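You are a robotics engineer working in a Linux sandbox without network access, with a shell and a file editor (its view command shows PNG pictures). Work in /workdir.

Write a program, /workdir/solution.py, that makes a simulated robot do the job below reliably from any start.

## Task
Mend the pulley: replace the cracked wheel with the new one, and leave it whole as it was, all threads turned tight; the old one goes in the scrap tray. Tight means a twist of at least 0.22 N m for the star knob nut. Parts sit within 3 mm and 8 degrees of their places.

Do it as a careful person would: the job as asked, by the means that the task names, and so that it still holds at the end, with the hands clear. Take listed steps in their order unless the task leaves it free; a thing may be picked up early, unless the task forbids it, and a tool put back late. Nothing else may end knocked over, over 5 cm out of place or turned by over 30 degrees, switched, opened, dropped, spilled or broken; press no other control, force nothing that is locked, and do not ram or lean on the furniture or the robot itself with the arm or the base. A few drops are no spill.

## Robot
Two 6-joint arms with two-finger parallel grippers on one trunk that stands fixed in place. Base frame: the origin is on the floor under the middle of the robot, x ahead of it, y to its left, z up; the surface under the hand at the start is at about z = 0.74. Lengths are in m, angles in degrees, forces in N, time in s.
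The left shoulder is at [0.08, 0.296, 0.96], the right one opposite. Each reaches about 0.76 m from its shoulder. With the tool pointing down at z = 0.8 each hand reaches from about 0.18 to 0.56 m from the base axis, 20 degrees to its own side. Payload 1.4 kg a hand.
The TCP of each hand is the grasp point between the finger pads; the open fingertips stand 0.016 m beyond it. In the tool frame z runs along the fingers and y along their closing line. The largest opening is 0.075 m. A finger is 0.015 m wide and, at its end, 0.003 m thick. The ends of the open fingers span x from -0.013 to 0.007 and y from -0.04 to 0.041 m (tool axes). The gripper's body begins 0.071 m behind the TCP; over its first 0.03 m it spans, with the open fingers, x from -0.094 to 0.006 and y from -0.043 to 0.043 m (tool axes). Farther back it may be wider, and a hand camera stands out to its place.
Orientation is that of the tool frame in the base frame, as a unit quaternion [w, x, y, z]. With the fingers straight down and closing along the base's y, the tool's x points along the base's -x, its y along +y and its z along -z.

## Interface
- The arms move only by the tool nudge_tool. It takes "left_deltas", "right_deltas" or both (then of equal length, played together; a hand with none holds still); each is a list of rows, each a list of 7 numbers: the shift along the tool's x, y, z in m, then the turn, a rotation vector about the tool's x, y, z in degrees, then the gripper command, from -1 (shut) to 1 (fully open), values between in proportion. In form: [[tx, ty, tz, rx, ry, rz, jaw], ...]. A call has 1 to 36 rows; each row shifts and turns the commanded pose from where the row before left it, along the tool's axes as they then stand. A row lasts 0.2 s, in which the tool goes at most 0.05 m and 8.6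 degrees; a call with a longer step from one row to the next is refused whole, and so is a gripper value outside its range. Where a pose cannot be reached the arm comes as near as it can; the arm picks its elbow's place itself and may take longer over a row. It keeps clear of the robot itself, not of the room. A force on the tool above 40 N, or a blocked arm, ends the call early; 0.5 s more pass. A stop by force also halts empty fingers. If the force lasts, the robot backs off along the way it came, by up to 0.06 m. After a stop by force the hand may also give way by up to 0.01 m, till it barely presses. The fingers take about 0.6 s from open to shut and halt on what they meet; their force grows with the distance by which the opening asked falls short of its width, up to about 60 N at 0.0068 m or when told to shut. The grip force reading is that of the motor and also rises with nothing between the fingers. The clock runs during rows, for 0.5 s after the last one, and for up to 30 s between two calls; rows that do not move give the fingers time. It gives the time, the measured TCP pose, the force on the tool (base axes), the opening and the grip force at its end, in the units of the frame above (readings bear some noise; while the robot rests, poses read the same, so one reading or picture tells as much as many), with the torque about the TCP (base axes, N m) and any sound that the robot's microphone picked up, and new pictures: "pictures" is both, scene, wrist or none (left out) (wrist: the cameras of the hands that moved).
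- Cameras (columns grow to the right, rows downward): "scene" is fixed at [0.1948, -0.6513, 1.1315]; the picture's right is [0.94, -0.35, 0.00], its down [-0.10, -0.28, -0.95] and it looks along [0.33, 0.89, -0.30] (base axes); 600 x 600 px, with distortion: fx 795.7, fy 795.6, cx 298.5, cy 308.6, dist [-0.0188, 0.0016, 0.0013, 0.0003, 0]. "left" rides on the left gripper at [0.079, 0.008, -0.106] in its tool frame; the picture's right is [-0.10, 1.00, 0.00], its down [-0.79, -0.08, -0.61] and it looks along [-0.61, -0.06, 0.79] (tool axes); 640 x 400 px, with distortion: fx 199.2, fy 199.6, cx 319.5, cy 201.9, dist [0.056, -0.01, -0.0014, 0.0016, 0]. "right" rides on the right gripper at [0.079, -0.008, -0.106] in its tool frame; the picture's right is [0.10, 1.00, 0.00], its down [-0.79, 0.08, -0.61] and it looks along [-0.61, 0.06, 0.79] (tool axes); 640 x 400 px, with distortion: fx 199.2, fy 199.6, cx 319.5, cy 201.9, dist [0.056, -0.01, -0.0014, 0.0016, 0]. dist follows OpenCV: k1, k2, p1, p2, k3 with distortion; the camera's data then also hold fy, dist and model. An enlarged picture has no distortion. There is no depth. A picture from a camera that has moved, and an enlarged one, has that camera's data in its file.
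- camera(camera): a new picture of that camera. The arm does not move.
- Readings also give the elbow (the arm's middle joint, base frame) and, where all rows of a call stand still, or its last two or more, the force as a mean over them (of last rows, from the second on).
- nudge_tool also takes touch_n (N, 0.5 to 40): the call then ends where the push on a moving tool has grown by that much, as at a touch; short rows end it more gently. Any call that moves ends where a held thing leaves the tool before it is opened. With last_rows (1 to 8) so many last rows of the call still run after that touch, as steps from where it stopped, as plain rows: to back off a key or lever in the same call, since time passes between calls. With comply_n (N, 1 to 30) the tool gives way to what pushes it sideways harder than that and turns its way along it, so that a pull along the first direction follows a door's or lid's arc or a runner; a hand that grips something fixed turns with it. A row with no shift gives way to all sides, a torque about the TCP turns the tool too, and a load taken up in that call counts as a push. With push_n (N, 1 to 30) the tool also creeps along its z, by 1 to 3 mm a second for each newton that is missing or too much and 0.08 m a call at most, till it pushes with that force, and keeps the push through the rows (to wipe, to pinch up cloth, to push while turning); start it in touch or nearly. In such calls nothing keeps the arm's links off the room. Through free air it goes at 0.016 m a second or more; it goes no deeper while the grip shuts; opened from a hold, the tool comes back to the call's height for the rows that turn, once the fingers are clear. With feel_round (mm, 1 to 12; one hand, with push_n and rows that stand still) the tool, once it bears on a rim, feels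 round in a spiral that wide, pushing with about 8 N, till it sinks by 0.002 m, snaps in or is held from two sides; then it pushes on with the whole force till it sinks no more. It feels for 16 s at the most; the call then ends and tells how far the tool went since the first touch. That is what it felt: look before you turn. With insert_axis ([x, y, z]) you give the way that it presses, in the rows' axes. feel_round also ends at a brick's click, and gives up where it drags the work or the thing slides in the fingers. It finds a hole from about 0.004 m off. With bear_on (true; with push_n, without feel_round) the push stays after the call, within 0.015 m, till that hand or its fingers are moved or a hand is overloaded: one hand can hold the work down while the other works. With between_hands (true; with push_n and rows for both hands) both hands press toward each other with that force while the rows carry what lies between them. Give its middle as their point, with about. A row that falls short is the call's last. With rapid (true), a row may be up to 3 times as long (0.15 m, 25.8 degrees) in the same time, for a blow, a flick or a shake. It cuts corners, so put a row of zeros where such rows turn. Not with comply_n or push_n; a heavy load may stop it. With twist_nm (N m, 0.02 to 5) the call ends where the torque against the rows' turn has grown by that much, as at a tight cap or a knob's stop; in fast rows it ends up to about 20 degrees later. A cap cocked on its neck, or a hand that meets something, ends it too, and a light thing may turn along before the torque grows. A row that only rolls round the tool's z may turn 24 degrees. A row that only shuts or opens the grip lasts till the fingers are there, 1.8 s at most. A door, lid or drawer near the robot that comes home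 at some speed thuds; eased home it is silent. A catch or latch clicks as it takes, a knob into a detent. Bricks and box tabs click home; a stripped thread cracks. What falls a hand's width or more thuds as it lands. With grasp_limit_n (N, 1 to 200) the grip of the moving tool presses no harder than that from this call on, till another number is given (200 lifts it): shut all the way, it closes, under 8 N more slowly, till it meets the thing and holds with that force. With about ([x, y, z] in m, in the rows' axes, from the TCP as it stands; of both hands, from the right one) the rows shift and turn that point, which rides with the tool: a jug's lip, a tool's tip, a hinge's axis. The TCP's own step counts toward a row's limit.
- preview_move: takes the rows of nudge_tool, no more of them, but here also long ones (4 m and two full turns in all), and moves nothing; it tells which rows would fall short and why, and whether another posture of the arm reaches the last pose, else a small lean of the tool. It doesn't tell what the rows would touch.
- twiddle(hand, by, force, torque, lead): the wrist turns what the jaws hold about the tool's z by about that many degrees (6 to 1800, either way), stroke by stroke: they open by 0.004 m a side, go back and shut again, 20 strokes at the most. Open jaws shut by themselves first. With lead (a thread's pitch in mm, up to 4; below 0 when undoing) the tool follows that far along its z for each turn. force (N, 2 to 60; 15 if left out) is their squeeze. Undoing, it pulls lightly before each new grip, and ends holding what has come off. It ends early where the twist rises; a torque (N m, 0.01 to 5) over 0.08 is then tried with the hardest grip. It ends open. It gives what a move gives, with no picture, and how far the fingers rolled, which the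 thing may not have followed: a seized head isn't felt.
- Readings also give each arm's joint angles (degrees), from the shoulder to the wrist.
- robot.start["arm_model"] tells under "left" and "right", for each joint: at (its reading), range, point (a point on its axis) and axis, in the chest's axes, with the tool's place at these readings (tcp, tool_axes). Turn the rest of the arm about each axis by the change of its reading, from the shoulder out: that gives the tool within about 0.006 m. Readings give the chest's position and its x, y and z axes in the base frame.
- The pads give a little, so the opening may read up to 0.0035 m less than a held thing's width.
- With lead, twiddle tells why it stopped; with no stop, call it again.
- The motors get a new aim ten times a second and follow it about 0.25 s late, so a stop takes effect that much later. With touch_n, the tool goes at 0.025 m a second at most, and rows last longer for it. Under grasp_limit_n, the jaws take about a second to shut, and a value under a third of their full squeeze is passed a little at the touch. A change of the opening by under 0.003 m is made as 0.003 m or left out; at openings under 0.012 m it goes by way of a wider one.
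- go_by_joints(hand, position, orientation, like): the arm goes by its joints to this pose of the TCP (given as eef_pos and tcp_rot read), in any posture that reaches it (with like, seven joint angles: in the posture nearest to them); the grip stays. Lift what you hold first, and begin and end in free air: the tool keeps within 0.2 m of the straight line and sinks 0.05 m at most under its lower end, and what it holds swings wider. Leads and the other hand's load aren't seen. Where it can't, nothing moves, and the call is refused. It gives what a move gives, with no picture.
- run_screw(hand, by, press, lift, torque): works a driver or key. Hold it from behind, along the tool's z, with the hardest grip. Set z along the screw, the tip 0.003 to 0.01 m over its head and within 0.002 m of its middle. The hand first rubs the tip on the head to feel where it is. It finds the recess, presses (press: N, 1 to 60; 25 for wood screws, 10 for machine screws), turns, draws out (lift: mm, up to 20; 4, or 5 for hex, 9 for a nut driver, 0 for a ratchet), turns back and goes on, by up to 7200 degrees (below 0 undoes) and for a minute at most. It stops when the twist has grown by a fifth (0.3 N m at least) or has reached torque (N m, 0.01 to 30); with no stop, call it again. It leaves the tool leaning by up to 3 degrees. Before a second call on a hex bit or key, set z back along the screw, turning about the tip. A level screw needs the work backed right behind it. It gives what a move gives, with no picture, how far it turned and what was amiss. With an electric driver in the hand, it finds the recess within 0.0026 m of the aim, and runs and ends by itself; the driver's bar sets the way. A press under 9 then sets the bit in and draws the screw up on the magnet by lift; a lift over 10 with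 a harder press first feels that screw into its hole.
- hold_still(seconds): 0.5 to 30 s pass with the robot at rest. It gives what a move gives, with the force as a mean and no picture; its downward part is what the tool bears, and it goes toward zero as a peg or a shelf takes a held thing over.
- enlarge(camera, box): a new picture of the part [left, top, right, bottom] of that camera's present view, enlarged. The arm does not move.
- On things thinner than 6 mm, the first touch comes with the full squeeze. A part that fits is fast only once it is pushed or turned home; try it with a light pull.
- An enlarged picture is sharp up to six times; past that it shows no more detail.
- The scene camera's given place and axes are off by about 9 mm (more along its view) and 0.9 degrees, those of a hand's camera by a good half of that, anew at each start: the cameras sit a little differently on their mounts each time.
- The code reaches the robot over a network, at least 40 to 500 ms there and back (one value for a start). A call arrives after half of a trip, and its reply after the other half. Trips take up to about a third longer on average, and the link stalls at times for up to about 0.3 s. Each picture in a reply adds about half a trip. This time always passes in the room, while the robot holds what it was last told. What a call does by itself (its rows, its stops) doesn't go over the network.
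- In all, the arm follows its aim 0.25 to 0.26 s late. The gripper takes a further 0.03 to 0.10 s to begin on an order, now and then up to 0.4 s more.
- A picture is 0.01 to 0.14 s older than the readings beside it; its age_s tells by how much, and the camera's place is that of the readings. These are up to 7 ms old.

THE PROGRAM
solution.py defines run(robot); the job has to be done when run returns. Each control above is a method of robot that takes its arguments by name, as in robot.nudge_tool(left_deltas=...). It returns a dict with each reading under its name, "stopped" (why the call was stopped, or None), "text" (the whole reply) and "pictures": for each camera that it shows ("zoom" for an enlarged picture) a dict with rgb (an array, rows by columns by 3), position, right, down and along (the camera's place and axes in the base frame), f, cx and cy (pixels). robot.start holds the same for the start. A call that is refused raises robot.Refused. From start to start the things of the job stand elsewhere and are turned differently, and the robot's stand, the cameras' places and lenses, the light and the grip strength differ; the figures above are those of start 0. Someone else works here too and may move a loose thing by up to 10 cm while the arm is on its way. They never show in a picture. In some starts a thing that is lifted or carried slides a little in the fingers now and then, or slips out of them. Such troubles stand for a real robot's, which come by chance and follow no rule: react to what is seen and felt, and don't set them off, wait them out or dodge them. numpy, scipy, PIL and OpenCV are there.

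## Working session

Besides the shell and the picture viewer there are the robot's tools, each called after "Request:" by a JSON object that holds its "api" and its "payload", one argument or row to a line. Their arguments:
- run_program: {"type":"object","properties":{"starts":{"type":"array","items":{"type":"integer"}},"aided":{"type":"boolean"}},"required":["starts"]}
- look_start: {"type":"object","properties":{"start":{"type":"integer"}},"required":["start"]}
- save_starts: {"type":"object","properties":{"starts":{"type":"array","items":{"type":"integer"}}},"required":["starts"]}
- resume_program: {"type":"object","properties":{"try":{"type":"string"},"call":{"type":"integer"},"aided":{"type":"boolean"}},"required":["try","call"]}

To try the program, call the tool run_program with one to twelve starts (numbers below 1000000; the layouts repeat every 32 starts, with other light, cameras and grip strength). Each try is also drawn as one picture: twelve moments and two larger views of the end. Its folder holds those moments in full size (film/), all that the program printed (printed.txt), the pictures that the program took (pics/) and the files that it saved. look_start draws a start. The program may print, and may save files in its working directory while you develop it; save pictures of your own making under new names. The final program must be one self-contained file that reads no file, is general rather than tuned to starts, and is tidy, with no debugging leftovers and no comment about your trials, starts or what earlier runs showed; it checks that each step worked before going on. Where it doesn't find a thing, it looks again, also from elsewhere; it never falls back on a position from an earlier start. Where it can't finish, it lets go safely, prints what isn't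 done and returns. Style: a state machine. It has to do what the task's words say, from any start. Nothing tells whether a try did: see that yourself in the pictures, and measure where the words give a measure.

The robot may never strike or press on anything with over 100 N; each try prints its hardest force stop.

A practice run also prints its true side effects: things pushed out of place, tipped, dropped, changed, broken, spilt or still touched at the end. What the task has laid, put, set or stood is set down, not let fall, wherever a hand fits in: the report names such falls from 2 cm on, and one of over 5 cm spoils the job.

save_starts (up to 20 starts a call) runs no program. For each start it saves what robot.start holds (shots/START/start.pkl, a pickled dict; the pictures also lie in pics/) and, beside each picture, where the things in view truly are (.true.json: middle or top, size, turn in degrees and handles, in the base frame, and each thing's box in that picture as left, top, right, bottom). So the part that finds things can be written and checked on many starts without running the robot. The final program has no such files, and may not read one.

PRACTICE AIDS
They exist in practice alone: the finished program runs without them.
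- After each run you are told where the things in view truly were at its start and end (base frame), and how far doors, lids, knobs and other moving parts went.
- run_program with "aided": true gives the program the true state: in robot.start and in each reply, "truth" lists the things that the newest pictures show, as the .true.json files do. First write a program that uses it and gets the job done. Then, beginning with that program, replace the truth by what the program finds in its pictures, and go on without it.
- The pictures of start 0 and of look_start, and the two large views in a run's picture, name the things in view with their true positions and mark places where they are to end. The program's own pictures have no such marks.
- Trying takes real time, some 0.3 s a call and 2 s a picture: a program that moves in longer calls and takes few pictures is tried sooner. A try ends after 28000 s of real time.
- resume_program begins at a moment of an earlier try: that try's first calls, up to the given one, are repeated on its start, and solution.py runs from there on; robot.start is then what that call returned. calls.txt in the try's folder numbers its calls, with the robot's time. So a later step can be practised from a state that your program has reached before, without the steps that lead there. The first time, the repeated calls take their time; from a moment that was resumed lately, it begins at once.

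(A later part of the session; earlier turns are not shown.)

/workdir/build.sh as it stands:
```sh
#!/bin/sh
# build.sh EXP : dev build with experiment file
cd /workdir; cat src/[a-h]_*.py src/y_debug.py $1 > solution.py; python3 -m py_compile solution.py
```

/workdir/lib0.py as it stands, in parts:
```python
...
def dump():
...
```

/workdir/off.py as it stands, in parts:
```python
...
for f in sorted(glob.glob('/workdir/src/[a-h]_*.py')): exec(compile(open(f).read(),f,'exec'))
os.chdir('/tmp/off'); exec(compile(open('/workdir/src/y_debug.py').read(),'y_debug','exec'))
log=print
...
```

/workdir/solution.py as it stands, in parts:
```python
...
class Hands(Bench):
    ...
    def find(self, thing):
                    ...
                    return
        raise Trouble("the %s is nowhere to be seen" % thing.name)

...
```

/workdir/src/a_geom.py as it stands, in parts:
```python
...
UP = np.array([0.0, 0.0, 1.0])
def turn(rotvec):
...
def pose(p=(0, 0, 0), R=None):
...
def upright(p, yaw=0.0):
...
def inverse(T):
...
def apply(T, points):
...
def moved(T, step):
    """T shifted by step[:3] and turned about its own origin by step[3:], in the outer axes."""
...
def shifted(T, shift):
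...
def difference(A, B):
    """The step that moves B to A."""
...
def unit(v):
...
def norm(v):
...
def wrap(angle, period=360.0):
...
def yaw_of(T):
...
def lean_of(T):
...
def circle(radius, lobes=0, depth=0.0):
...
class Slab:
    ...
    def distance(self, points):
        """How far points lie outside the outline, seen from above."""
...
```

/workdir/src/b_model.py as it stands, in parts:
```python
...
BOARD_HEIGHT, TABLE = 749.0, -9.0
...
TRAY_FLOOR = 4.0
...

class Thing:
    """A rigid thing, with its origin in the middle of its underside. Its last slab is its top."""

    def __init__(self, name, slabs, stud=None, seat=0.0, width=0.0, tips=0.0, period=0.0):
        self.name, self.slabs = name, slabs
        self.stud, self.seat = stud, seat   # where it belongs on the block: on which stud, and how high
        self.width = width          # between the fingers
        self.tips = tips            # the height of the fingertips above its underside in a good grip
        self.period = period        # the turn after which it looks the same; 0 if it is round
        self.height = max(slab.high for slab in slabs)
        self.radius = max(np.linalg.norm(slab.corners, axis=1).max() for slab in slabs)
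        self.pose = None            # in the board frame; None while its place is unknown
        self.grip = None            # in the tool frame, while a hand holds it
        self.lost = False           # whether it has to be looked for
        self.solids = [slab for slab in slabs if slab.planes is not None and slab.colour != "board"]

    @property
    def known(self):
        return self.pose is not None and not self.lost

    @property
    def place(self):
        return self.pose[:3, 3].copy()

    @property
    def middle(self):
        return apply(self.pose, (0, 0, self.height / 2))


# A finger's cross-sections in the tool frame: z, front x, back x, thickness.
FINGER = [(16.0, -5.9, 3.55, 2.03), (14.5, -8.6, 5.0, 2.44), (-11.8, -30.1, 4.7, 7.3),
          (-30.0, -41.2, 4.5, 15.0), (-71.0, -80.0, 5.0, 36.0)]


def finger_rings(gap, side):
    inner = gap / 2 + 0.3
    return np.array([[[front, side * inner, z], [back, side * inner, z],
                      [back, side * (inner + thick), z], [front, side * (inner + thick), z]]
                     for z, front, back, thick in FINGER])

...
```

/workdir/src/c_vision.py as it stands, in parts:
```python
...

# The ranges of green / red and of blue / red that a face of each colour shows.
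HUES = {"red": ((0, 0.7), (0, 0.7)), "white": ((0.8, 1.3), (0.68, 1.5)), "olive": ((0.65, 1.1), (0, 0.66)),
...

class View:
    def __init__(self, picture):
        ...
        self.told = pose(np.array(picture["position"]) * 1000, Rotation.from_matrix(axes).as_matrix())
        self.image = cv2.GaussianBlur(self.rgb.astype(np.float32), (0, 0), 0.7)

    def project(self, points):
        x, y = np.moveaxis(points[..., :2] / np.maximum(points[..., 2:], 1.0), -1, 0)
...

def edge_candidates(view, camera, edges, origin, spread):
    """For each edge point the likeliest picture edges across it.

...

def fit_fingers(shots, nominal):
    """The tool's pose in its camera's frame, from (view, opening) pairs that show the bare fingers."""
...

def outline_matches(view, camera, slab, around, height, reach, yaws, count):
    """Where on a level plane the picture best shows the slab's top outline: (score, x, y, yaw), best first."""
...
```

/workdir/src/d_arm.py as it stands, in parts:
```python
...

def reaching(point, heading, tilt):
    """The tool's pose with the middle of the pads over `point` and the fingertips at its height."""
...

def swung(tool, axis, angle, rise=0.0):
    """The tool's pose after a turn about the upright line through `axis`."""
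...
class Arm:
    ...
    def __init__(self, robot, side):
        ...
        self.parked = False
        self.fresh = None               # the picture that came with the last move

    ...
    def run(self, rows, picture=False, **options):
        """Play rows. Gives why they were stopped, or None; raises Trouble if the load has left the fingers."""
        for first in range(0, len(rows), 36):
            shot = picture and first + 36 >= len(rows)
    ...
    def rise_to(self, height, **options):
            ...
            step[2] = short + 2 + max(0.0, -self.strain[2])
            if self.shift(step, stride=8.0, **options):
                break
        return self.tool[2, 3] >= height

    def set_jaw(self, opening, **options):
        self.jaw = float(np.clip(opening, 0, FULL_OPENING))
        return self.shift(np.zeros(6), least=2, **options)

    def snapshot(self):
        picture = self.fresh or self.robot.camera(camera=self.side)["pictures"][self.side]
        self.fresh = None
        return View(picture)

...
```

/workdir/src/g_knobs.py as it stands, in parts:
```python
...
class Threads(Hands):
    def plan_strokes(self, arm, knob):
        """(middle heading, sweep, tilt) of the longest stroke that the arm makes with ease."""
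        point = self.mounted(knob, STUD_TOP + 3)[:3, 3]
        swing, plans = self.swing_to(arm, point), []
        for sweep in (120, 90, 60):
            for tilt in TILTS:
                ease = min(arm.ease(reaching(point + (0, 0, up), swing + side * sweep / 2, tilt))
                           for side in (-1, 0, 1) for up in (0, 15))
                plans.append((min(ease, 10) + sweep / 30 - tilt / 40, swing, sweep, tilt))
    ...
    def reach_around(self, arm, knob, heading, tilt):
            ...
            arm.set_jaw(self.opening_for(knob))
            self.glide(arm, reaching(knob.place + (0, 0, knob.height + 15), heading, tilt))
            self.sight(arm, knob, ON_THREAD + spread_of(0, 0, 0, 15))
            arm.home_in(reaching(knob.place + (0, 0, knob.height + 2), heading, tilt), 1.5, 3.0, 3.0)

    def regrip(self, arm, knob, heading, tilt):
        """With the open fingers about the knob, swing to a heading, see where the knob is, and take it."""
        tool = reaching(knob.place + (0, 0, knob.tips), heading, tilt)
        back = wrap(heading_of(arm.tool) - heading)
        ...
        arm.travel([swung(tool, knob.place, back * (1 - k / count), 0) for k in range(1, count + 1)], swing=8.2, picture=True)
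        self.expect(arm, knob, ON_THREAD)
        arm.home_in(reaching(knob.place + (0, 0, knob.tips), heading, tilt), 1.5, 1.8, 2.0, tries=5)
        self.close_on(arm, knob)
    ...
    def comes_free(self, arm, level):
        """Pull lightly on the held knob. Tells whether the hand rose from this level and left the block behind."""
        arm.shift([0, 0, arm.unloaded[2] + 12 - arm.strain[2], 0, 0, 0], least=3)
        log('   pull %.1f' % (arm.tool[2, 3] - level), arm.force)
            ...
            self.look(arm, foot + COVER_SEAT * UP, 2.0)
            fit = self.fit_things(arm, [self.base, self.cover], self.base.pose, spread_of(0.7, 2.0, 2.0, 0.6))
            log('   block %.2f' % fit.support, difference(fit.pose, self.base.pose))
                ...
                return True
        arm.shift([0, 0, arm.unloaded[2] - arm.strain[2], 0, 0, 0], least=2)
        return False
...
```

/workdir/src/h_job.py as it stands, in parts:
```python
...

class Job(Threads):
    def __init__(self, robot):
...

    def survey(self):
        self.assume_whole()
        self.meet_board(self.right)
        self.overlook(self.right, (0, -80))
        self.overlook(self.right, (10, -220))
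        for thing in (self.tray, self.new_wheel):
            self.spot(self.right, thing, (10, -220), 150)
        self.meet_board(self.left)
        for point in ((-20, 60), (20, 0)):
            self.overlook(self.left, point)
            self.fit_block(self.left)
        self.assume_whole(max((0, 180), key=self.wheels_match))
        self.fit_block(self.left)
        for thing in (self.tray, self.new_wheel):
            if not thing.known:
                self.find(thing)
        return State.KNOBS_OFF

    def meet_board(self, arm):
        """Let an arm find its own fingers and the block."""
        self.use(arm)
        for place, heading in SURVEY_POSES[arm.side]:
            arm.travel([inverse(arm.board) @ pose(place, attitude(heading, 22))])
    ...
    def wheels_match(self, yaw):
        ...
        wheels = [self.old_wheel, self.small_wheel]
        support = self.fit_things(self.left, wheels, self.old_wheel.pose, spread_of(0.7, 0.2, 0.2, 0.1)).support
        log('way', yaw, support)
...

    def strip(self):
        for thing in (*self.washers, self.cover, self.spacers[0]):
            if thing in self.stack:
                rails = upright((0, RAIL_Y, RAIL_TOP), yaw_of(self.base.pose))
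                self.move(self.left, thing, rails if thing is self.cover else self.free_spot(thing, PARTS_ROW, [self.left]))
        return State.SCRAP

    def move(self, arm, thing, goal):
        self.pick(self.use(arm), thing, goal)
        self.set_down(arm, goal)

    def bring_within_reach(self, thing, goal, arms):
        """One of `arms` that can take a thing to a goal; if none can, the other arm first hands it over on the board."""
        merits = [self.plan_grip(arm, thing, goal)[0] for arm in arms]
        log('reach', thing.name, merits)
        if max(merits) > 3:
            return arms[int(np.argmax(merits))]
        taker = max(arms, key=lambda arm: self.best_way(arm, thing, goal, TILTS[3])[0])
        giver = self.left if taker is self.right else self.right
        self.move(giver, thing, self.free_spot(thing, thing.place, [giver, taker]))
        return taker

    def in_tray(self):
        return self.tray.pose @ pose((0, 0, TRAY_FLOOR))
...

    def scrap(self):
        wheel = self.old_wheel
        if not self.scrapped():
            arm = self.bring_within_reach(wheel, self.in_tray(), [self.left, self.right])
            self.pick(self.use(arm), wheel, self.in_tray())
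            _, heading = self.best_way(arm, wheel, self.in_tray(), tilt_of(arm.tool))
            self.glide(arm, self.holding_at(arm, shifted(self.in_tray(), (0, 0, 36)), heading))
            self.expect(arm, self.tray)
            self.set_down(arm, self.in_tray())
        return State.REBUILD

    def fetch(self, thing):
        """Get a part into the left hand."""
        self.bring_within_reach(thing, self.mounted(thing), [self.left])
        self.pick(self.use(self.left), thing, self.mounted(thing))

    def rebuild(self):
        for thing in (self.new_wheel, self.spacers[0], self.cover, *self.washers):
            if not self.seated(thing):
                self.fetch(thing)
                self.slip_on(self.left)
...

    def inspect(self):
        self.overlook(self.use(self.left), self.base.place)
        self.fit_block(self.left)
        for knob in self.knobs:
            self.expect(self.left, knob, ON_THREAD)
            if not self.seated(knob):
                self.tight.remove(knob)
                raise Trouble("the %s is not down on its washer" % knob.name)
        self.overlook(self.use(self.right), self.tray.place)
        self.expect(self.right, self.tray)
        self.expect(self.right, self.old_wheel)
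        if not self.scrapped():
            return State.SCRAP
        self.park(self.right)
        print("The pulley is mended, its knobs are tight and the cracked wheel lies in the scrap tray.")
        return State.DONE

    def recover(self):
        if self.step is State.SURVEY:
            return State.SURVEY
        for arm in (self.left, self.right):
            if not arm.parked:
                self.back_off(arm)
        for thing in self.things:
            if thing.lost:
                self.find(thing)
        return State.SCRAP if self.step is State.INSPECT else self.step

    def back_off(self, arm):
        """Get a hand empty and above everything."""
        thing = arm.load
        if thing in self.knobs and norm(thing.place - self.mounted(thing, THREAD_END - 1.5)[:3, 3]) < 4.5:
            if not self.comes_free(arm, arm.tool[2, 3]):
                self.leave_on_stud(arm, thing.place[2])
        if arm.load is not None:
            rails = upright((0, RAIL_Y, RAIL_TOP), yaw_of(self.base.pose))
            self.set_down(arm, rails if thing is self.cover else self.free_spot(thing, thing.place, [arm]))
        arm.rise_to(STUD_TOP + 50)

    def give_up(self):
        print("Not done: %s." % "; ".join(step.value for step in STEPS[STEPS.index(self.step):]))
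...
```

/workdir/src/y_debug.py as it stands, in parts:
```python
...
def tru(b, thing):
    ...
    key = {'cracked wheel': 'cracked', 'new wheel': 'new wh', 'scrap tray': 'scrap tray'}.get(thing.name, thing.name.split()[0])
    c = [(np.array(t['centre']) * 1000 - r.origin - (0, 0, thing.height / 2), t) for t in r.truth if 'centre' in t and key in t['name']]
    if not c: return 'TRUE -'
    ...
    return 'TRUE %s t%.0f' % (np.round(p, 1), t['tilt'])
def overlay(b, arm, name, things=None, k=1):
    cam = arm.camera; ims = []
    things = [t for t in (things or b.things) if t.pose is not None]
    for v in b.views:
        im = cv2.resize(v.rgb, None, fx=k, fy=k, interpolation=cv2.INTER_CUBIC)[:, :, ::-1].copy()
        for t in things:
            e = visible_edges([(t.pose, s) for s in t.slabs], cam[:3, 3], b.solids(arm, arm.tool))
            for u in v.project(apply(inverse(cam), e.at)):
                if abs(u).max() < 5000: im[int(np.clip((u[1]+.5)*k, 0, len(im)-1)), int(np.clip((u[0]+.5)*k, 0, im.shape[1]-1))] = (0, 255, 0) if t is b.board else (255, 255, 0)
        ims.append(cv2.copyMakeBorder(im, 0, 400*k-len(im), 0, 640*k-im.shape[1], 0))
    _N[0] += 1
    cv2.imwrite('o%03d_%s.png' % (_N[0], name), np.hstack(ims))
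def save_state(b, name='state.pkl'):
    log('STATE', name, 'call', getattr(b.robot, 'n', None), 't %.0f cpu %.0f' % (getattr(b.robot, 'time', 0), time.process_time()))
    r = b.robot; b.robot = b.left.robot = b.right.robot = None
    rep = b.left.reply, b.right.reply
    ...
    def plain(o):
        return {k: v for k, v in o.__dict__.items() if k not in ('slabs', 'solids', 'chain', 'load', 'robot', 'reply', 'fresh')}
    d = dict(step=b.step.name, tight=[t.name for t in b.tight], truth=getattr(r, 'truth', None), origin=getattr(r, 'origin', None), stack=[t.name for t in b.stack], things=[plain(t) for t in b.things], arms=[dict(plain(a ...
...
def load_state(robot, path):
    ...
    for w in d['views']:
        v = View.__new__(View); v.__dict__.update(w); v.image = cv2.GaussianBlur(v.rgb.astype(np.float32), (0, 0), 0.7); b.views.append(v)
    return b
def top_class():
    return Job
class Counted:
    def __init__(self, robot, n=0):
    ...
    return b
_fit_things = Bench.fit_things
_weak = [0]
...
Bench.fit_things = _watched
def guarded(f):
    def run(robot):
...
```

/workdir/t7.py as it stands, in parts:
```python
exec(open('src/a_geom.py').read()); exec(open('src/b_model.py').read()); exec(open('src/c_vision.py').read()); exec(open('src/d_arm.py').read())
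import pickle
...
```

```bash
cd /workdir && cat >> off.py <<'EOF'
def big(b,arm,view,k=2,things=None,gamma=0.7):
    v=b.views[view];cam=arm.camera
    im=cv2.resize((255*(v.rgb/255.)**gamma).astype(np.uint8),None,fx=k,fy=k,interpolation=cv2.INTER_CUBIC)[:,:,::-1].copy()
    for t in things or [t for t in b.things if t.pose is not None]:
        e=visible_edges([(t.pose,s) for s in t.slabs],cam[:3,3],b.solids(arm,arm.tool))
        loc=apply(inverse(cam),e.at);px=v.project(loc)
        for u in px[v.shows(loc,px)]: cv2.circle(im,tuple(int(x) for x in np.round((u+.5)*k-.5)),1,(0,255,0) if t is b.board else (255,255,0),-1)
    return im
EOF
cat > t23.py <<'EOF'
exec(open('/workdir/off.py').read())
b=load_state(None,'/workdir/runs/023_start11/st003_trouble.pkl');L=b.left
b.knobs[0].lost=False
print(b.true and [ (t['name'],t.get('centre'),t.get('yaw'),t.get('tilt')) for t in b.true if 'block' in t['name']])
for sp in (spread_of(2,2,2,2),):
    f=b.fit_things(L,[b.base,b.cover],b.base.pose,sp);print(f.support,difference(f.pose,b.base.pose))
cv2.imwrite('/tmp/m.png',np.vstack([big(b,L,0,3)[150:750,500:1780],big(b,L,1,2)]))
EOF
python3 t23.py
```

```text
[('pulley block cover', [0.555, 0.22, 0.793], -89.0, 0), ('pulley block base', [0.555, 0.22, 0.778], -89.0, 0), ('pulley block leaflet', [0.886, 0.233, 0.873], -89.0, 0)]
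0.5402298850574713 [ 0.59 -0.13 -1.44  0.47 -0.08  0.38]
```

View /tmp/m.png

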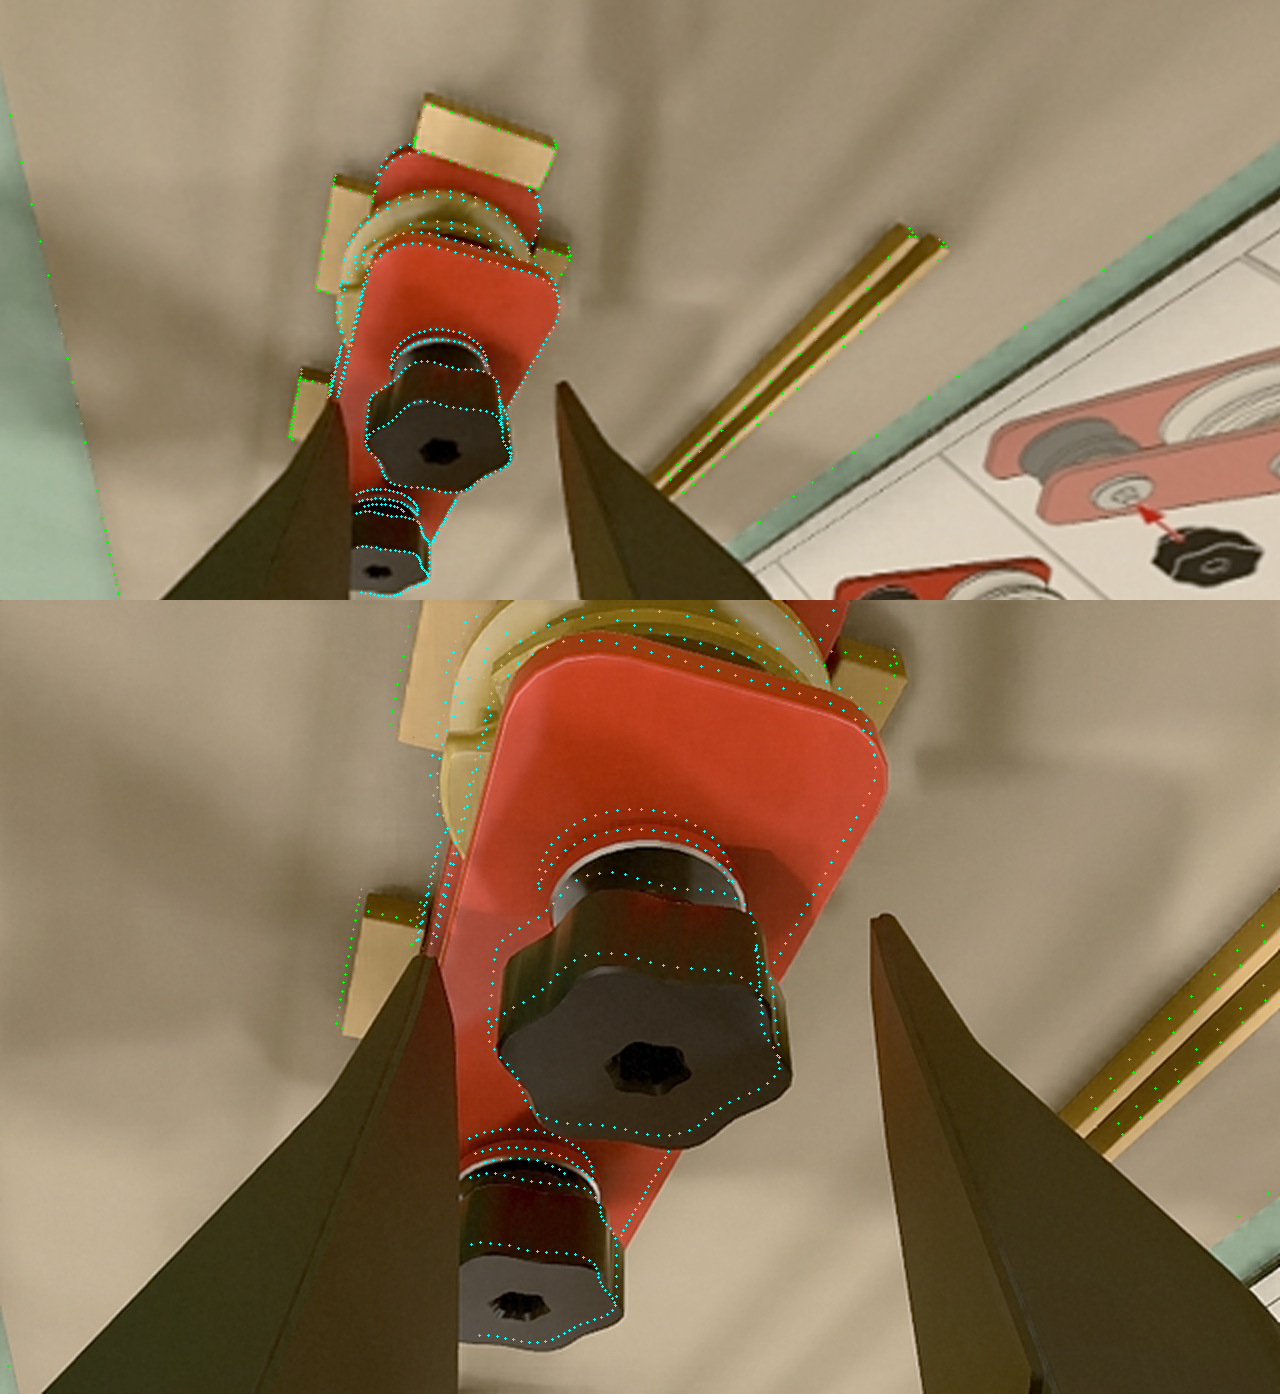

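```bash
cd /workdir && cat > t23.py <<'EOF'
exec(open('/workdir/off.py').read())
import glob
for f in sorted(glob.glob('/workdir/runs/02[23]*/weak*.pkl'))+['/workdir/runs/023_start11/st003_trouble.pkl']:
    b=load_state(None,f)
    if len(b.views)<2: continue
    v0,v1=b.views
    d=difference(v1.told,v0.told)
    print(f[14:],d[:3],'rot',d[3:], 'f',v1.focal,v1.centre)
EOF
python3 t23.py | head -40; sed -n 112,118p runs/023_start11/calls.txt | cut -c1-250
```

```text
022_start3/weak1.pkl [-0.6  0.8  0.1] rot [0.16 0.27 0.  ] f [595.5 595.5] [345.1 247.5]
022_start3/weak2.pkl [ 0.2  0.7 -1.4] rot [0.12 0.09 0.13] f [599.7 599.7] [332.2 231.7]
023_start0/weak1.pkl [0. 0. 0.] rot [-0. -0.  0.] f [348.2 348.2] [319.7 309.4]
023_start0/weak2.pkl [ 0.2 -0.2  0.3] rot [ 0.03 -0.04  0.  ] f [500. 500.] [336.2 241.7]
023_start0/weak3.pkl [ 0.2 -0.2  0.3] rot [ 0.03 -0.04  0.  ] f [500. 500.] [336.2 241.7]
023_start0/weak4.pkl [ 0.2 -0.2  0.3] rot [ 0.03 -0.04  0.  ] f [500. 500.] [336.2 241.7]
023_start0/weak5.pkl [-0.7 -0.1 -1.2] rot [-0.09  0.15  0.  ] f [524. 524.] [326.9 390.1]
023_start0/weak6.pkl [-0.7 -0.1 -1.2] rot [-0.09  0.15  0.  ] f [524. 524.] [326.9 390.1]
023_start11/weak1.pkl [-0.4 -0.7  0.2] rot [ 0.01 -0.05 -0.03] f [349. 349.] [331.5 319.7]
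023_start11/weak2.pkl [-0.3  0.8 -0.8] rot [-0.09  0.13  0.12] f [595.5 595.5] [336.4 235.8]
023_start11/weak3.pkl [-0.2  0.5 -1. ] rot [-0.07  0.11  0.04] f [599.7 599.7] [338.1 231.7]
023_start11/weak4.pkl [-0.2  0.5 -1. ] rot [-0.07  0.11  0.04] f [599.7 599.7] [338.1 231.7]
023_start11/weak5.pkl [0.5 0.1 0.2] rot [-0.03 -0.15 -0.07] f [605.8 605.8] [172.2 323.9]
023_start11/weak6.pkl [0.5 0.1 0.2] rot [-0.03 -0.15 -0.07] f [605.8 605.8] [172.2 323.9]
023_start18/weak1.pkl [0. 0. 0.] rot [-0.   -0.01 -0.  ] f [348. 348.] [328.3 307.8]
023_start18/weak2.pkl [-0.1  0.3 -0.6] rot [-0.02  0.12  0.  ] f [599.4 599.4] [332.2 225.7]
023_start18/weak3.pkl [-0.1  0.1 -0.1] rot [ 0.04  0.19 -0.23] f [595.1 595.1] [335.  229.9]
023_start18/weak4.pkl [ 0.1 -0.3  0.1] rot [ 0.01  0.   -0.02] f [499.8 499.8] [338.5 226.9]
023_start5/weak1.pkl [-0.2 -0.7  0.1] rot [ 0.02  0.04 -0.09] f [345.8 345.8] [329.1 296.5]
023_start5/weak2.pkl [-0.9 -0.5 -1.4] rot [ 0.11  0.15 -0.06] f [599.4 599.4] [337.9 219.8]
023_start5/weak3.pkl [-0.4  1.5 -1.2] rot [0.08 0.22 0.02] f [599.4 599.4] [336.5 219.8]
023_start5/weak4.pkl [-0.4  1.5 -1.2] rot [0.08 0.22 0.02] f [599.4 599.4] [336.5 219.8]
023_start5/weak5.pkl [0.2 0.  0.2] rot [ 0.05 -0.07 -0.01] f [500. 500.] [324.3 236.9]
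023_start5/weak6.pkl [ 0.1 -0.1  0.2] rot [ 0.02 -0.02  0.03] f [525.8 525.8] [280.8 346.4]
023_start11/st003_trouble.pkl [-0.2  0.5 -1. ] rot [-0.07  0.11  0.04] f [599.7 599.7] [338.1 231.7]
112 190.3 s nudge_tool
113 191.3 s nudge_tool
114 192.5 s nudge_tool
115 196.5 s nudge_tool
116 196.8 s enlarge
117 199.0 s nudge_tool
118 200.0 s nudge_tool
```

```bash
cd /workdir && cat > exp.py <<'EOF'
@guarded
def run(robot):
    b=resumed(robot,'/workdir/runs/023_start11/st002_KNOBS_OFF.pkl',35);L=b.left;r=b.robot
    L.travel([reaching((0,36,120),-5,14)])
    rng=np.random.default_rng(0)
    for kind in ('swing','shift'):
      for still in (0,1,2,4):
        out=[]
        for k in range(6):
            if kind=='swing': rows=L.rows_to(swung(L.aim,L.aim[:3,3],(50 if k%2 else -50),0),16,8.2)
            else: rows=L.rows_to(moved(L.aim,np.r_[rng.normal(size=3)*2,0,0,0]),6,4)
            rows+=L.rows_to(L.aim,6,4,still) if still else []
            L.run(rows);a=L.reading.copy();t0=L.reply['time']
            rep=r.enlarge(camera='left',box=[300,200,340,225]) if k==0 else None
            if rep: log('enlarge keys',[x for x in rep if 'left' in x or x=='time'], rep.get('time',0)-t0, rep['pictures']['zoom'].get('age_s'))
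            L.take(r.hold_still(seconds=0.5));c=L.reading.copy()
            L.take(r.hold_still(seconds=1.5))
            out.append((norm(difference(c,a)[:3]),norm(difference(L.reading,c)[:3])))
        log(kind,still,np.array(out).T)
EOF
./build.sh exp.py
```

```text
(no output)
```

Request:
{"api": "resume_program", "payload": {
  "try": "023_start11",
  "call": 35
}}

```text
start 11: the program ran to its end; ended at 299 s after 153 calls; force stops 0; side effects: none; picture: runs/024_start11/film.png
truly, at the start (base frame, m): small black wheel middle [0.555, 0.184, 0.768], turned -90.0 degrees; new wheel middle [0.535, 0.055, 0.759], turned -90.0 degrees; pulley block cover middle [0.555, 0.22, 0.793], turned -90.0 degrees; thick washer middle [0.555, 0.256, 0.798], turned -90.0 degrees; thick washer middle [0.555, 0.184, 0.798], turned -90.0 degrees; star knob nut middle [0.555, 0.256, 0.81], turned -90.0 degrees; star knob nut middle [0.555, 0.184, 0.81], turned -90.0 degrees; cracked wheel middle [0.555, 0.256, 0.768], turned -90.0 degrees; scrap top [0.565, -0.07, 0.753], turned -90.0 degrees; pulley block base middle [0.555, 0.22, 0.778], turned -90.0 degrees; scrap tray middle [0.565, -0.07, 0.761], turned -90.0 degrees; pulley project board middle [0.6, 0.22, 0.749], turned -90.0 degrees
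truly, at the end (base frame, m): small black wheel middle [0.555, 0.184, 0.768], turned -90.0 degrees; new wheel middle [0.535, 0.055, 0.759], turned -90.0 degrees; pulley block cover middle [0.555, 0.22, 0.793], turned -90.0 degrees; thick washer middle [0.555, 0.256, 0.798], turned -90.0 degrees; thick washer middle [0.555, 0.184, 0.798], turned -90.0 degrees; star knob nut middle [0.555, 0.256, 0.81], turned -90.0 degrees; star knob nut middle [0.555, 0.184, 0.81], turned -90.0 degrees; cracked wheel middle [0.555, 0.256, 0.768], turned -90.0 degrees; scrap top [0.565, -0.07, 0.753], turned -90.0 degrees; pulley block base middle [0.555, 0.22, 0.778], turned -90.0 degrees; pulley project board middle [0.6, 0.22, 0.749], turned -90.0 degrees; pulley block leaflet middle [0.886, 0.233, 0.873], turned -89.0 degrees; scrap tray middle [0.565, -0.07, 0.761], turned -90.0 degrees
```

```bash
cd /workdir && cat runs/024_start11/log.txt | cut -c1-250
```

```text
enlarge keys [] -53.7 0.091
swing 0 [[1.88 0.36 0.22 0.22 0.24 0.71]
 [0.   0.   0.   0.   0.   0.  ]]
enlarge keys [] -86.5 0.079
swing 1 [[0.1  0.1  0.33 0.1  0.1  0.1 ]
 [0.   0.   0.   0.   0.   0.  ]]
enlarge keys [] -120.3 0.104
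swing 2 [[0.1  0.1  0.22 0.57 0.1  0.81]
 [0.   0.   0.   0.   0.   0.  ]]
enlarge keys [] -155.6 0.08
swing 4 [[0.   0.   0.   0.   0.   0.14]
 [0.   0.   0.   0.   0.   0.  ]]
enlarge keys [] -190.8 0.082
shift 0 [[0.59 0.14 0.22 1.71 0.44 1.24]
 [0.   0.   0.   0.   0.   0.  ]]
enlarge keys [] -216.1 0.075
shift 1 [[0.17 0.14 0.   0.   0.   0.  ]
 [0.   0.   0.   0.   0.   0.  ]]
enlarge keys [] -242.7 0.101
shift 2 [[0.59 0.   0.   0.   0.   0.  ]
 [0.   0.   0.   0.   0.   0.  ]]
enlarge keys [] -270.6 0.085
shift 4 [[0. 0. 0. 0. 0. 0.]
 [0. 0. 0. 0. 0. 0.]]
```

```bash
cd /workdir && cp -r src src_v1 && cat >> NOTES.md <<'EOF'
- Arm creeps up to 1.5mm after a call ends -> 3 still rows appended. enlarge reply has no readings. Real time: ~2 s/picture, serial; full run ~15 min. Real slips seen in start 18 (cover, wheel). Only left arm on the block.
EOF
python3 - <<'EOF'
def sub(p,a,b):
    s=open(p).read(); assert a in s,(p,a); open(p,'w').write(s.replace(a,b))
def between(p,a,b,new):
    s=open(p).read(); i=s.index(a); j=s.index(b,i) if b else len(s); open(p,'w').write(s[:i]+new+s[j:])
# ---- model
between('src/b_model.py','class Thing','# A finger','''class Thing:
    """A rigid thing, with its origin in the middle of its underside."""

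    def __init__(self, name, slabs, stud=None, seat=0.0, width=0.0, waist=0.0, depth=0.0, period=0.0):
        self.name, self.slabs = name, slabs
        self.stud, self.seat = stud, seat       # where it belongs on the block: on which stud, and how high
        self.width, self.waist = width, waist   # how wide it is between the fingers, and at what height
        self.depth = depth                      # how far below its waist the fingertips reach in a good grip
        self.period = period                    # the turn after which it looks the same; 0 if it is round
        self.height = max(slab.high for slab in slabs)
        self.radius = max(np.linalg.norm(slab.corners, axis=1).max() for slab in slabs)
        self.solids = [slab for slab in slabs if slab.planes is not None and slab.colour != "board"]
        self.vertices = np.vstack([slab.vertices for slab in self.solids])
        self.pose = None                        # in the board frame, as last known
        self.grip = None                        # in the tool frame, while a hand holds it
        self.lost = False                       # whether it has to be looked for

    @property
    def known(self):
        return self.pose is not None and not self.lost

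    @property
    def place(self):
        return self.pose[:3, 3].copy()

    @property
    def middle(self):
        return apply(self.pose, (0, 0, self.waist))

    @property
    def top(self):
        return apply(self.pose, self.vertices)[:, 2].max()

    def lying(self, point, R):
        """Its pose with the axes R, its middle over a point and its lowest part at that point's height."""
        return pose(np.r_[point[:2] - R[:2, 2] * self.waist, point[2] - (self.vertices @ R[2]).min()], R)


''')
# ---- vision
between('src/c_vision.py','# The ranges of green','class View','\n')
sub('src/c_vision.py','''        self.image = cv2.GaussianBlur(self.rgb.astype(np.float32), (0, 0), 0.7)
''','''        self.image = cv2.GaussianBlur(self.rgb.astype(np.float32), (0, 0), 0.7)
        self.camera = self.tool = self.gap = None       # in the board frame, once the picture has been fitted
''')
between('src/c_vision.py','def outline_matches',None,'''def edge_field(view, explained, blur):
    """Which way the picture's edges run, as doubled angles, leaving out those along `explained` model edges."""
    logs = np.log(view.image + 20)
    gx, gy = (cv2.Sobel(logs, cv2.CV_32F, k, 1 - k) / 8 for k in (1, 0))
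    xx, xy, yy = (gx * gx).sum(2), (gx * gy).sum(2), (gy * gy).sum(2)
    weight = 1 / (xx + yy + 0.025 ** 2)
    ends = apply(inverse(view.camera), explained.at[:, None] + explained.along[:, None] * [[-3.0], [3.0]])
    pixels = view.project(ends)
    cv2.polylines(weight, np.round(pixels[view.shows(ends, pixels).all(1)]).astype(np.int32), False, 0.0, 2)
    field = cv2.GaussianBlur(np.dstack([(xx - yy) * weight, 2 * xy * weight]), (0, 0), blur)
    field[[0, -1]] = field[:, [0, -1]] = 0
    return field


def match_scores(view, field, edges, shifts):
    """How well the edges, moved by each of the shifts, run along those of the picture."""
    every = max(1, len(edges.at) // 40)
    back = inverse(view.camera)
    local = (apply(back, edges.at[::every]) + (shifts @ back[:3, :3].T)[:, None]).astype(np.float32)
    along = (edges.along[::every] @ back[:3, :3].T).astype(np.float32)
    x, y = (along[:, k] - local[..., k] * along[:, 2] / local[..., 2] for k in (0, 1))
    found = view.colours(view.project(local), field)
    return ((found[..., 0] * (y * y - x * x) - found[..., 1] * 2 * x * y) / (x * x + y * y + 1e-6)).mean(1)
''')
# ---- arm
between('src/d_arm.py','def reaching','def swung','''def pad_point(length):
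    """The point between the middles of the pads that lies this far up the fingers, in the tool frame."""
    return np.array([-1.2 - 0.38 * length, 0.0, 16.0 - 0.92 * length])


def reaching(point, depth, heading, tilt):
    """The tool's pose with `point` between the middles of the pads and the fingertips `depth` below it."""
    R = attitude(heading, tilt)
    length = (depth - 4.7 * abs(math.sin(math.radians(tilt)))) / math.cos(math.radians(tilt - 22.5))
    return pose(point - R @ pad_point(length), R)


''')
sub('src/d_arm.py','''        """Play rows. Gives why they were stopped, or None; raises Trouble if the load has left the fingers."""
''','''        """Play rows and let the arm settle. Gives why they were stopped, or None; a lost load is Trouble."""
        rows = rows + self.rows_to(self.aim, 1.0, 1.0, least=3)
''')
sub('src/d_arm.py',"return self.shift(np.zeros(6), least=2, **options)","return self.run([], **options)")
sub('src/d_arm.py','''        picture = self.fresh or self.robot.camera(camera=self.side)["pictures"][self.side]
        self.fresh = None
        return View(picture)''','''        self.fresh = self.fresh or self.robot.camera(camera=self.side)["pictures"][self.side]
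        return View(self.fresh)''')
sub('src/d_arm.py',"# the picture that came with the last move","# the picture taken since the last move")
sub('src/d_arm.py','''            if self.shift(step, stride=8.0, **options):
                break
''','''            if self.strain[2] > 22 or self.shift(step, stride=8.0, **options):
                break
''')
EOF
cat > src/e_bench.py <<'EOF'


# ----------------------------------------------------------------------------------------------
# The bench: what lies where, kept up to date by looking
# ----------------------------------------------------------------------------------------------

RESTING = spread_of(2.0, 0.1, 0.2, 3.0)
ON_STUD = spread_of(0.5, 1.5, 1.5, 1.0)
LOOSE = spread_of(1.5, 1.5, 2.5, 3.0)


class Bench:
    def __init__(self, robot):
        self.robot = robot
        self.left, self.right = Arm(robot, "left"), Arm(robot, "right")
        self.board = Thing("board", board_slabs())
        self.base = Thing("base", base_slabs(), period=180)
        self.old_wheel = Thing("cracked wheel", wheel_slabs(29, "olive"), 0, WHEEL_SEAT, 58, 10, 9)
        self.new_wheel = Thing("new wheel", wheel_slabs(29, "white"), 0, WHEEL_SEAT, 58, 10, 9)
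        self.small_wheel = Thing("small wheel", wheel_slabs(23, "black"), 1, WHEEL_SEAT)
        self.cover = Thing("cover", cover_slabs(), None, COVER_SEAT, 48, 2.5, 8.5, period=180)
        self.tray = Thing("scrap tray", tray_slabs(), waist=12, period=90)
        self.spacers = [Thing("spacer %d" % (k + 1), spacer_slabs(), k, SPACER_SEAT, 22, 6, 4) for k in (0, 1)]
        self.washers = [Thing("washer %d" % (k + 1), washer_slabs(), k, WASHER_SEAT, 26, 2, 2) for k in (0, 1)]
        self.knobs = [Thing("knob %d" % (k + 1), knob_slabs(), k, KNOB_SEAT, 36, 14, 10, period=60) for k in (0, 1)]
        self.things = [self.board, self.base, self.old_wheel, self.new_wheel, self.small_wheel, self.cover, self.tray,
                       *self.spacers, *self.washers, *self.knobs]
        self.stack = []             # the base and what sits on its studs
        self.views = []             # the pictures of the last look

    def mounted(self, thing, height=None):
        """The pose of a part on its stud, at its seat unless another height is given. Stud 0 bears the large wheel."""
        along = 0.0 if thing.stud is None else STUD_OFFSET * (1 - 2 * thing.stud)
        return self.base.pose @ pose((0, along, thing.seat if height is None else height))

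    def assume_whole(self, yaw=0.0):
        self.board.pose, self.base.pose = np.eye(4), upright((0, 0, 0), yaw)
        self.stack = [self.base, self.old_wheel, self.small_wheel, self.cover, *self.spacers, *self.washers, *self.knobs]
        for thing in self.stack[1:]:
            thing.pose = self.mounted(thing)

    def solids(self, tool, gap, skip=()):
        """All that can hide something from the camera of a hand with this pose and opening."""
        solids = [(tool, planes, 1.2, None) for planes in hand_solids(gap)]
        for thing in self.things:
            if thing.known and thing not in skip:
                T = thing.pose if thing.grip is None else tool @ thing.grip
                solids += [(T, slab.planes, 0.5 if thing is self.board else 1.0, slab) for slab in thing.solids]
        return solids

    def look(self, arm, at=None, times=1.0):
        """Take a picture, and one enlarged so many times about the point `at`, and place the hand by them."""
        self.views = [arm.snapshot()]
        if times > 1.3:
            self.views.append(arm.enlarged(self.views[0], apply(inverse(arm.camera), at), times))
        fit = self.fit_hand(arm, [self.board], arm.spread())
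        if fit.support < 0.65 and fit.count > 60:
            arm.unsettle(4.0)
            fit = self.fit_hand(arm, [self.board], arm.spread())
        if fit.support >= 0.5:
            arm.learn(fit)
        if arm.load is not None:
            arm.load.pose = arm.tool @ arm.load.grip
        for view in self.views:
            view.tool, view.gap, view.camera = arm.tool, arm.gap, arm.camera @ self.creep(view)
        return fit

    def creep(self, view):
        """How the camera moved between the first picture of a look and this one."""
        return inverse(self.views[0].told) @ view.told

    def fit_hand(self, arm, marks, spread):
        placed = [(thing.pose, slab) for thing in marks for slab in thing.slabs]

        def shots(tool):
            camera = tool @ inverse(arm.mount)
            edges = visible_edges(placed, camera[:3, 3], self.solids(tool, arm.gap))
            return [(view, camera @ self.creep(view), edges) for view in self.views]
        return fit_pose(shots, arm.tool, spread, sign=-1, rounds=2 if np.trace(spread) < 8 else 5)

    def fit_things(self, things, prior, spread, rounds=3):
        """Fit things to the pictures of the last look as one rigid whole; `prior` is a pose of the first."""
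        offsets = [np.eye(4)] + [inverse(things[0].pose) @ thing.pose for thing in things[1:]]
        others = [self.solids(view.tool, view.gap, skip=things) for view in self.views]
        if len(things) == 1 and not things[0].period:
            spread = held_fixed(spread, np.r_[0, 0, 0, prior[:3, 2]])

        def shots(T):
            own = [(T @ at, slab.planes, 0.3, slab) for thing, at in zip(things, offsets) for slab in thing.solids]
            placed = [(T @ at, slab) for thing, at in zip(things, offsets) for slab in thing.slabs]
            return [(view, view.camera, visible_edges(placed, view.camera[:3, 3], own + solids))
                    for view, solids in zip(self.views, others)]
        return fit_pose(shots, prior, spread, rounds=rounds)

    def fit_block(self):
        """Follow the block, which has a little play between its cleats."""
        plates = [thing for thing in (self.base, self.cover) if thing in self.stack]
        level = upright((*self.base.place[:2], 0), yaw_of(self.base.pose))
        fit = self.fit_things(plates, level, spread_of(0.7, 0.1, 0.1, 0.6), rounds=2)
        if fit.support > 0.5:
            change = fit.pose @ inverse(self.base.pose)
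            for thing in self.stack:
                thing.pose = fit.pose if thing is self.base else change @ thing.pose

    def watch_load(self, arm, closely=True):
        """Look at how the load sits in the fingers.

        One view tells distance poorly, so the distance is kept unless the thing is seen to have slid.
        """
        thing = arm.load
        self.look(arm, thing.middle, min(2.5, 115 / thing.radius) if closely else 1.0)
        sight = unit(thing.middle - arm.camera[:3, 3])
        fit = self.fit_things([thing], thing.pose, held_fixed(LOOSE, np.r_[sight, 0, 0, 0]))
        change = difference(fit.pose, thing.pose)
        if fit.support < 0.6 or norm(change[:3]) > 1.5 or norm(change[3:5]) > 4:
            for prior, spread in ((fit.pose, LOOSE), (thing.pose, spread_of(5, 5, 10, 10))):
                slid = self.fit_things([thing], prior, spread, rounds=4)
                fit = slid if slid.support > fit.support + 0.03 else fit
        log('   load', '%.2f %d' % (fit.support, fit.count), fit.pose[:3, 3], 'change', difference(fit.pose, thing.pose), tru(self, thing))
        if fit.support > 0.5:
            thing.pose, thing.grip = fit.pose, inverse(arm.tool) @ fit.pose

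    def sight(self, arm, thing, spread=RESTING, closely=True):
        """Look at a thing and tell whether it is about where it was."""
        self.look(arm, thing.middle, min(3.0, 110 / thing.radius) if closely else 1.0)
        if thing in self.stack:
            self.fit_block()
        fit = self.fit_things([thing], thing.pose, spread)
        if fit.support < 0.7:
            shifted_off = self.fit_things([thing], thing.pose, spread + spread_of(3, 0, 0, 10))
            fit = shifted_off if shifted_off.support > fit.support + 0.03 else fit
        log('   sight', thing.name, '%.2f %d' % (fit.support, fit.count), fit.pose[:3, 3], 'lean %.1f' % lean_of(fit.pose), tru(self, thing))
        if fit.support < 0.62 and not closely:
            return self.sight(arm, thing, spread)
        if fit.support < 0.5:
            return False
        thing.pose = upright((*fit.pose[:2, 3], thing.place[2]), yaw_of(fit.pose)) if spread is RESTING else fit.pose
        return True

    def expect(self, arm, thing, spread=RESTING, closely=True):
        if not self.sight(arm, thing, spread, closely):
            thing.lost = True
            raise Trouble("the %s is not where it should be" % thing.name)

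    def calibrate(self, arm):
        """Find where the fingers are in the hand's camera."""
        shots = []
        for opening in (16.0, FULL_OPENING):
            arm.set_jaw(opening, picture=True)
            view = arm.snapshot()
            shots += [(view, arm.gap), (arm.enlarged(view, arm.mount[:3, 3], 3.5), arm.gap)]
        fit = fit_fingers(shots, arm.mount)
        log('calibrate %.2f' % fit.support, difference(fit.pose, arm.mount))
        if fit.support < 0.7:
            return False
        arm.mount = fit.pose
        return True

    def find_block(self, arm):
        """Set up the board frame from one picture of the hand's camera."""
        arm.board = np.eye(4)
        arm.forget()
        self.views = [arm.snapshot()]
        best = None
        for middle, yaw in red_patches(self.views[0], arm.camera, BOARD_HEIGHT + 30)[:2]:
            for heading in {0.0, round(yaw / 15) * 15.0}:
                arm.board = upright((*middle, BOARD_HEIGHT), heading)
                fit = self.first_fit(arm)
                log('   first fit %.2f %d' % (fit.support, fit.count), middle, heading)
                if best is None or fit.support > best[0].support:
                    best = fit, arm.board
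        if best is None or best[0].support < 0.6:
            arm.board = np.eye(4)
            return False
        arm.board = best[1]
        arm.learn(best[0])
        return True

    def first_fit(self, arm):
        """Fit the hand's pose, given that the block is seen within a few millimetres of where it is expected."""
        tool, spread = arm.tool, arm.spread()
        lever = np.c_[np.eye(3), np.radians(np.cross(np.eye(3), [0, 0, 30] - tool[:3, 3])).T]
        sight = unit([0, 0, 30] - arm.camera[:3, 3])
        seen = lever.T @ (np.eye(3) - np.outer(sight, sight)) @ lever / 6.0 ** 2
        return self.fit_hand(arm, [self.board, self.base, self.cover], np.linalg.inv(np.linalg.inv(spread) + seen))
EOF
cat > src/f_hands.py <<'EOF'


# ----------------------------------------------------------------------------------------------
# Handling: paths, grips, setting down, and lowering onto the studs
# ----------------------------------------------------------------------------------------------

TILTS = (14, 18, 22, 26, 30, 34)


class Hands(Bench):
    def obstacles(self, skip=()):
        """(pose, slab, height of its top) for everything that a hand could run into."""
        return [(thing.pose, slab, apply(thing.pose, slab.vertices)[:, 2].max()) for thing in self.things
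                if thing.pose is not None and thing.grip is None and thing not in skip for slab in thing.solids]

    def floor_at(self, points, skip=(), margin=0.0):
        """The height of the highest thing under each point, or within a margin of it."""
        x, y = points[:, 0], points[:, 1]
        floor = np.where((BOARD_X[0] < x) & (x < BOARD_X[1]) & (BOARD_Y[0] < y) & (y < BOARD_Y[1]), 0.0, TABLE)
        for T, slab, top in self.obstacles(skip):
            floor = np.where(slab.distance(apply(inverse(T), points)) < margin, np.maximum(floor, top), floor)
        return floor

    @staticmethod
    def body(arm):
        """Points on the hand and its load, in the tool frame."""
        if arm.load is None:
            return hand_points(arm.jaw)
        load = [np.c_[slab.points[::4] * scale, np.full(len(slab.points[::4]), height)]
                for slab in arm.load.solids for scale in (1.0, 0.4) for height in (slab.low, slab.high)]
        return np.vstack([hand_points(arm.gap), apply(arm.load.grip, np.vstack(load))])

    @staticmethod
    def headroom(points, obstacles, aside=12.0, over=12.0):
        """How far these points have to rise to pass over everything."""
        rise = over - points[:, 2].min()
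        for T, slab, top in obstacles:
            near = slab.distance(apply(inverse(T), points)) < aside
            if near.any():
                rise = max(rise, top + over - points[near, 2].min())
        return max(rise, 0.0)

    @staticmethod
    def clearance(points, obstacles):
        """The least gap between these points and anything that they would have to come down beside."""
        gap = 50.0
        for T, slab, top in obstacles:
            low = points[points[:, 2] < top - 0.5]
            if len(low):
                gap = min(gap, slab.distance(apply(inverse(T), low)).min())
        return gap

    def glide(self, arm, goal, picture=True):
        """Go to a pose, or to the lowest free one above it, as low as what lies on the way allows."""
        body, obstacles, start = self.body(arm), self.obstacles(), arm.tool
        way = difference(goal, start)
        count = max(1, math.ceil(norm(way[:2]) / 14), math.ceil(norm(way[3:]) / 6))
        path = [between(start, goal, k / count) for k in range(count + 1)]
        needs = np.array([tool[2, 3] + self.headroom(apply(tool, body), obstacles) for tool in path])
        apart = np.abs(np.arange(count + 1) - np.arange(count + 1)[:, None])
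        heights = (needs - 12 * np.maximum(apart - 1, 0)).max(1)
        if not arm.rise_to(heights[0] - 2):
            raise Trouble("the %s hand could not rise" % arm.side)
        path = [shifted(tool, (0, 0, height - tool[2, 3])) for tool, height in zip(path, heights)]
        if arm.travel(path[1:] + [shifted(goal, (0, 0, needs[-1] - goal[2, 3]))], stride=20, picture=picture):
            raise Trouble("the %s hand was stopped on its way" % arm.side)

    @staticmethod
    def swing_to(arm, point):
        """The heading that the arm has of itself at a point."""
        away = point[:2] - apply(inverse(arm.board), arm.chain.points[0])[:2]
        return math.degrees(math.atan2(away[1], away[0]))

    def side_pose(self, arm, x, y, z, heading):
        """A pose given in the base frame for the left arm, mirrored for the right one."""
        sign = 1 if arm is self.left else -1
        return inverse(arm.board) @ pose((x, sign * y, z), attitude(sign * heading, 0))

    def park(self, arm):
        """Take a hand up and away to its own side."""
        if not arm.parked:
            arm.rise_to(125)
            way = [self.side_pose(arm, 290, 300, 930, 0), self.side_pose(arm, 160, 470, 900, 55)]
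            arm.parked = not arm.travel(way, stride=28)

    def use(self, arm):
        """Give the board to one arm."""
        self.park(self.right if arm is self.left else self.left)
        if arm.parked:
            arm.parked = False
            arm.travel([self.side_pose(arm, 290, 300, 930, 0)], stride=28)
        return arm

    def overlook(self, arm, point, height=160.0, turns=(0,)):
        """Look down on a point of the board from a height, turned aside if the arm allows."""
        swing = self.swing_to(arm, point)
        for back in np.arange(0.3 * height, 400, 25):
            for heading, tilt in ((swing + turned, tilt) for turned in turns for tilt in (10, 16, 22, 28)):
                tool = pose(np.r_[point[:2], height] - turn([0, 0, heading]) @ (back, 0, 0), attitude(heading, tilt))
                if arm.ease(tool) > 8:
                    if arm.jaw != FULL_OPENING and arm.load is None:
                        arm.set_jaw(FULL_OPENING)
                    self.glide(arm, tool)
                    return
        raise Trouble("the %s hand cannot look there" % arm.side)

    @staticmethod
    def opening_for(thing):
        return min(thing.width + 18, FULL_OPENING)

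    @staticmethod
    def gripping(thing, T, heading, tilt):
        """The tool's pose for a good grip on an upright thing with the pose T."""
        return reaching(apply(T, (0, 0, thing.waist)), thing.depth, heading, tilt)

    def merit(self, arm, thing, tool, lift=45.0):
        """How much room a grip leaves the open fingers, and how much reach it leaves the arm; below 0 too little."""
        room = self.clearance(apply(tool, hand_points(self.opening_for(thing))), self.obstacles(skip=[thing]))
        return room if room < 0 else min(room, 10.0, 0.7 * arm.ease(tool), 0.7 * arm.ease(shifted(tool, lift * UP)) + 2)

    def best_way(self, arm, thing, T, tilt):
        """(merit, heading) of the best way for the fingers to hold an upright thing with the pose T."""
        swing = self.swing_to(arm, T[:3, 3])
        turns = (0, 15, -15, 30, -30, 45, -45, 60, -60, 80, -80)
        if thing is self.cover:
            turns = [wrap(yaw_of(T) - yaw_of(self.base.pose) - 90 - swing)]
        lift = max(45.0, STUD_TOP + 14 - T[2, 3]) if norm(T[:2, 3]) < 60 else 45.0
        best = (-np.inf, swing)
        for turned in turns:
            if best[0] < 10 - abs(turned) / 100:
                tool = self.gripping(thing, T, swing + turned, tilt)
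                best = max(best, (self.merit(arm, thing, tool, lift) - abs(turned) / 100, swing + turned))
        return best

    def plan_grip(self, arm, thing, goal):
        """(merit, tool pose) of a grip on an upright thing that suits both its place and its goal."""
        plans = []
        for tilt in TILTS:
            merit, heading = self.best_way(arm, thing, thing.pose, tilt)
            plans.append((min(merit, self.best_way(arm, thing, goal, tilt)[0]) - (tilt - TILTS[0]) / 40, heading, tilt))
        merit, heading, tilt = max(plans)
        return merit, self.gripping(thing, thing.pose, heading, tilt)

    def on_rails(self):
        """Where the cover rests while it is off the block."""
        return upright((0, RAIL_Y, RAIL_TOP), yaw_of(self.base.pose))

    def room_at(self, points, thing):
        """How far points lie from all other things and from the cover's rest."""
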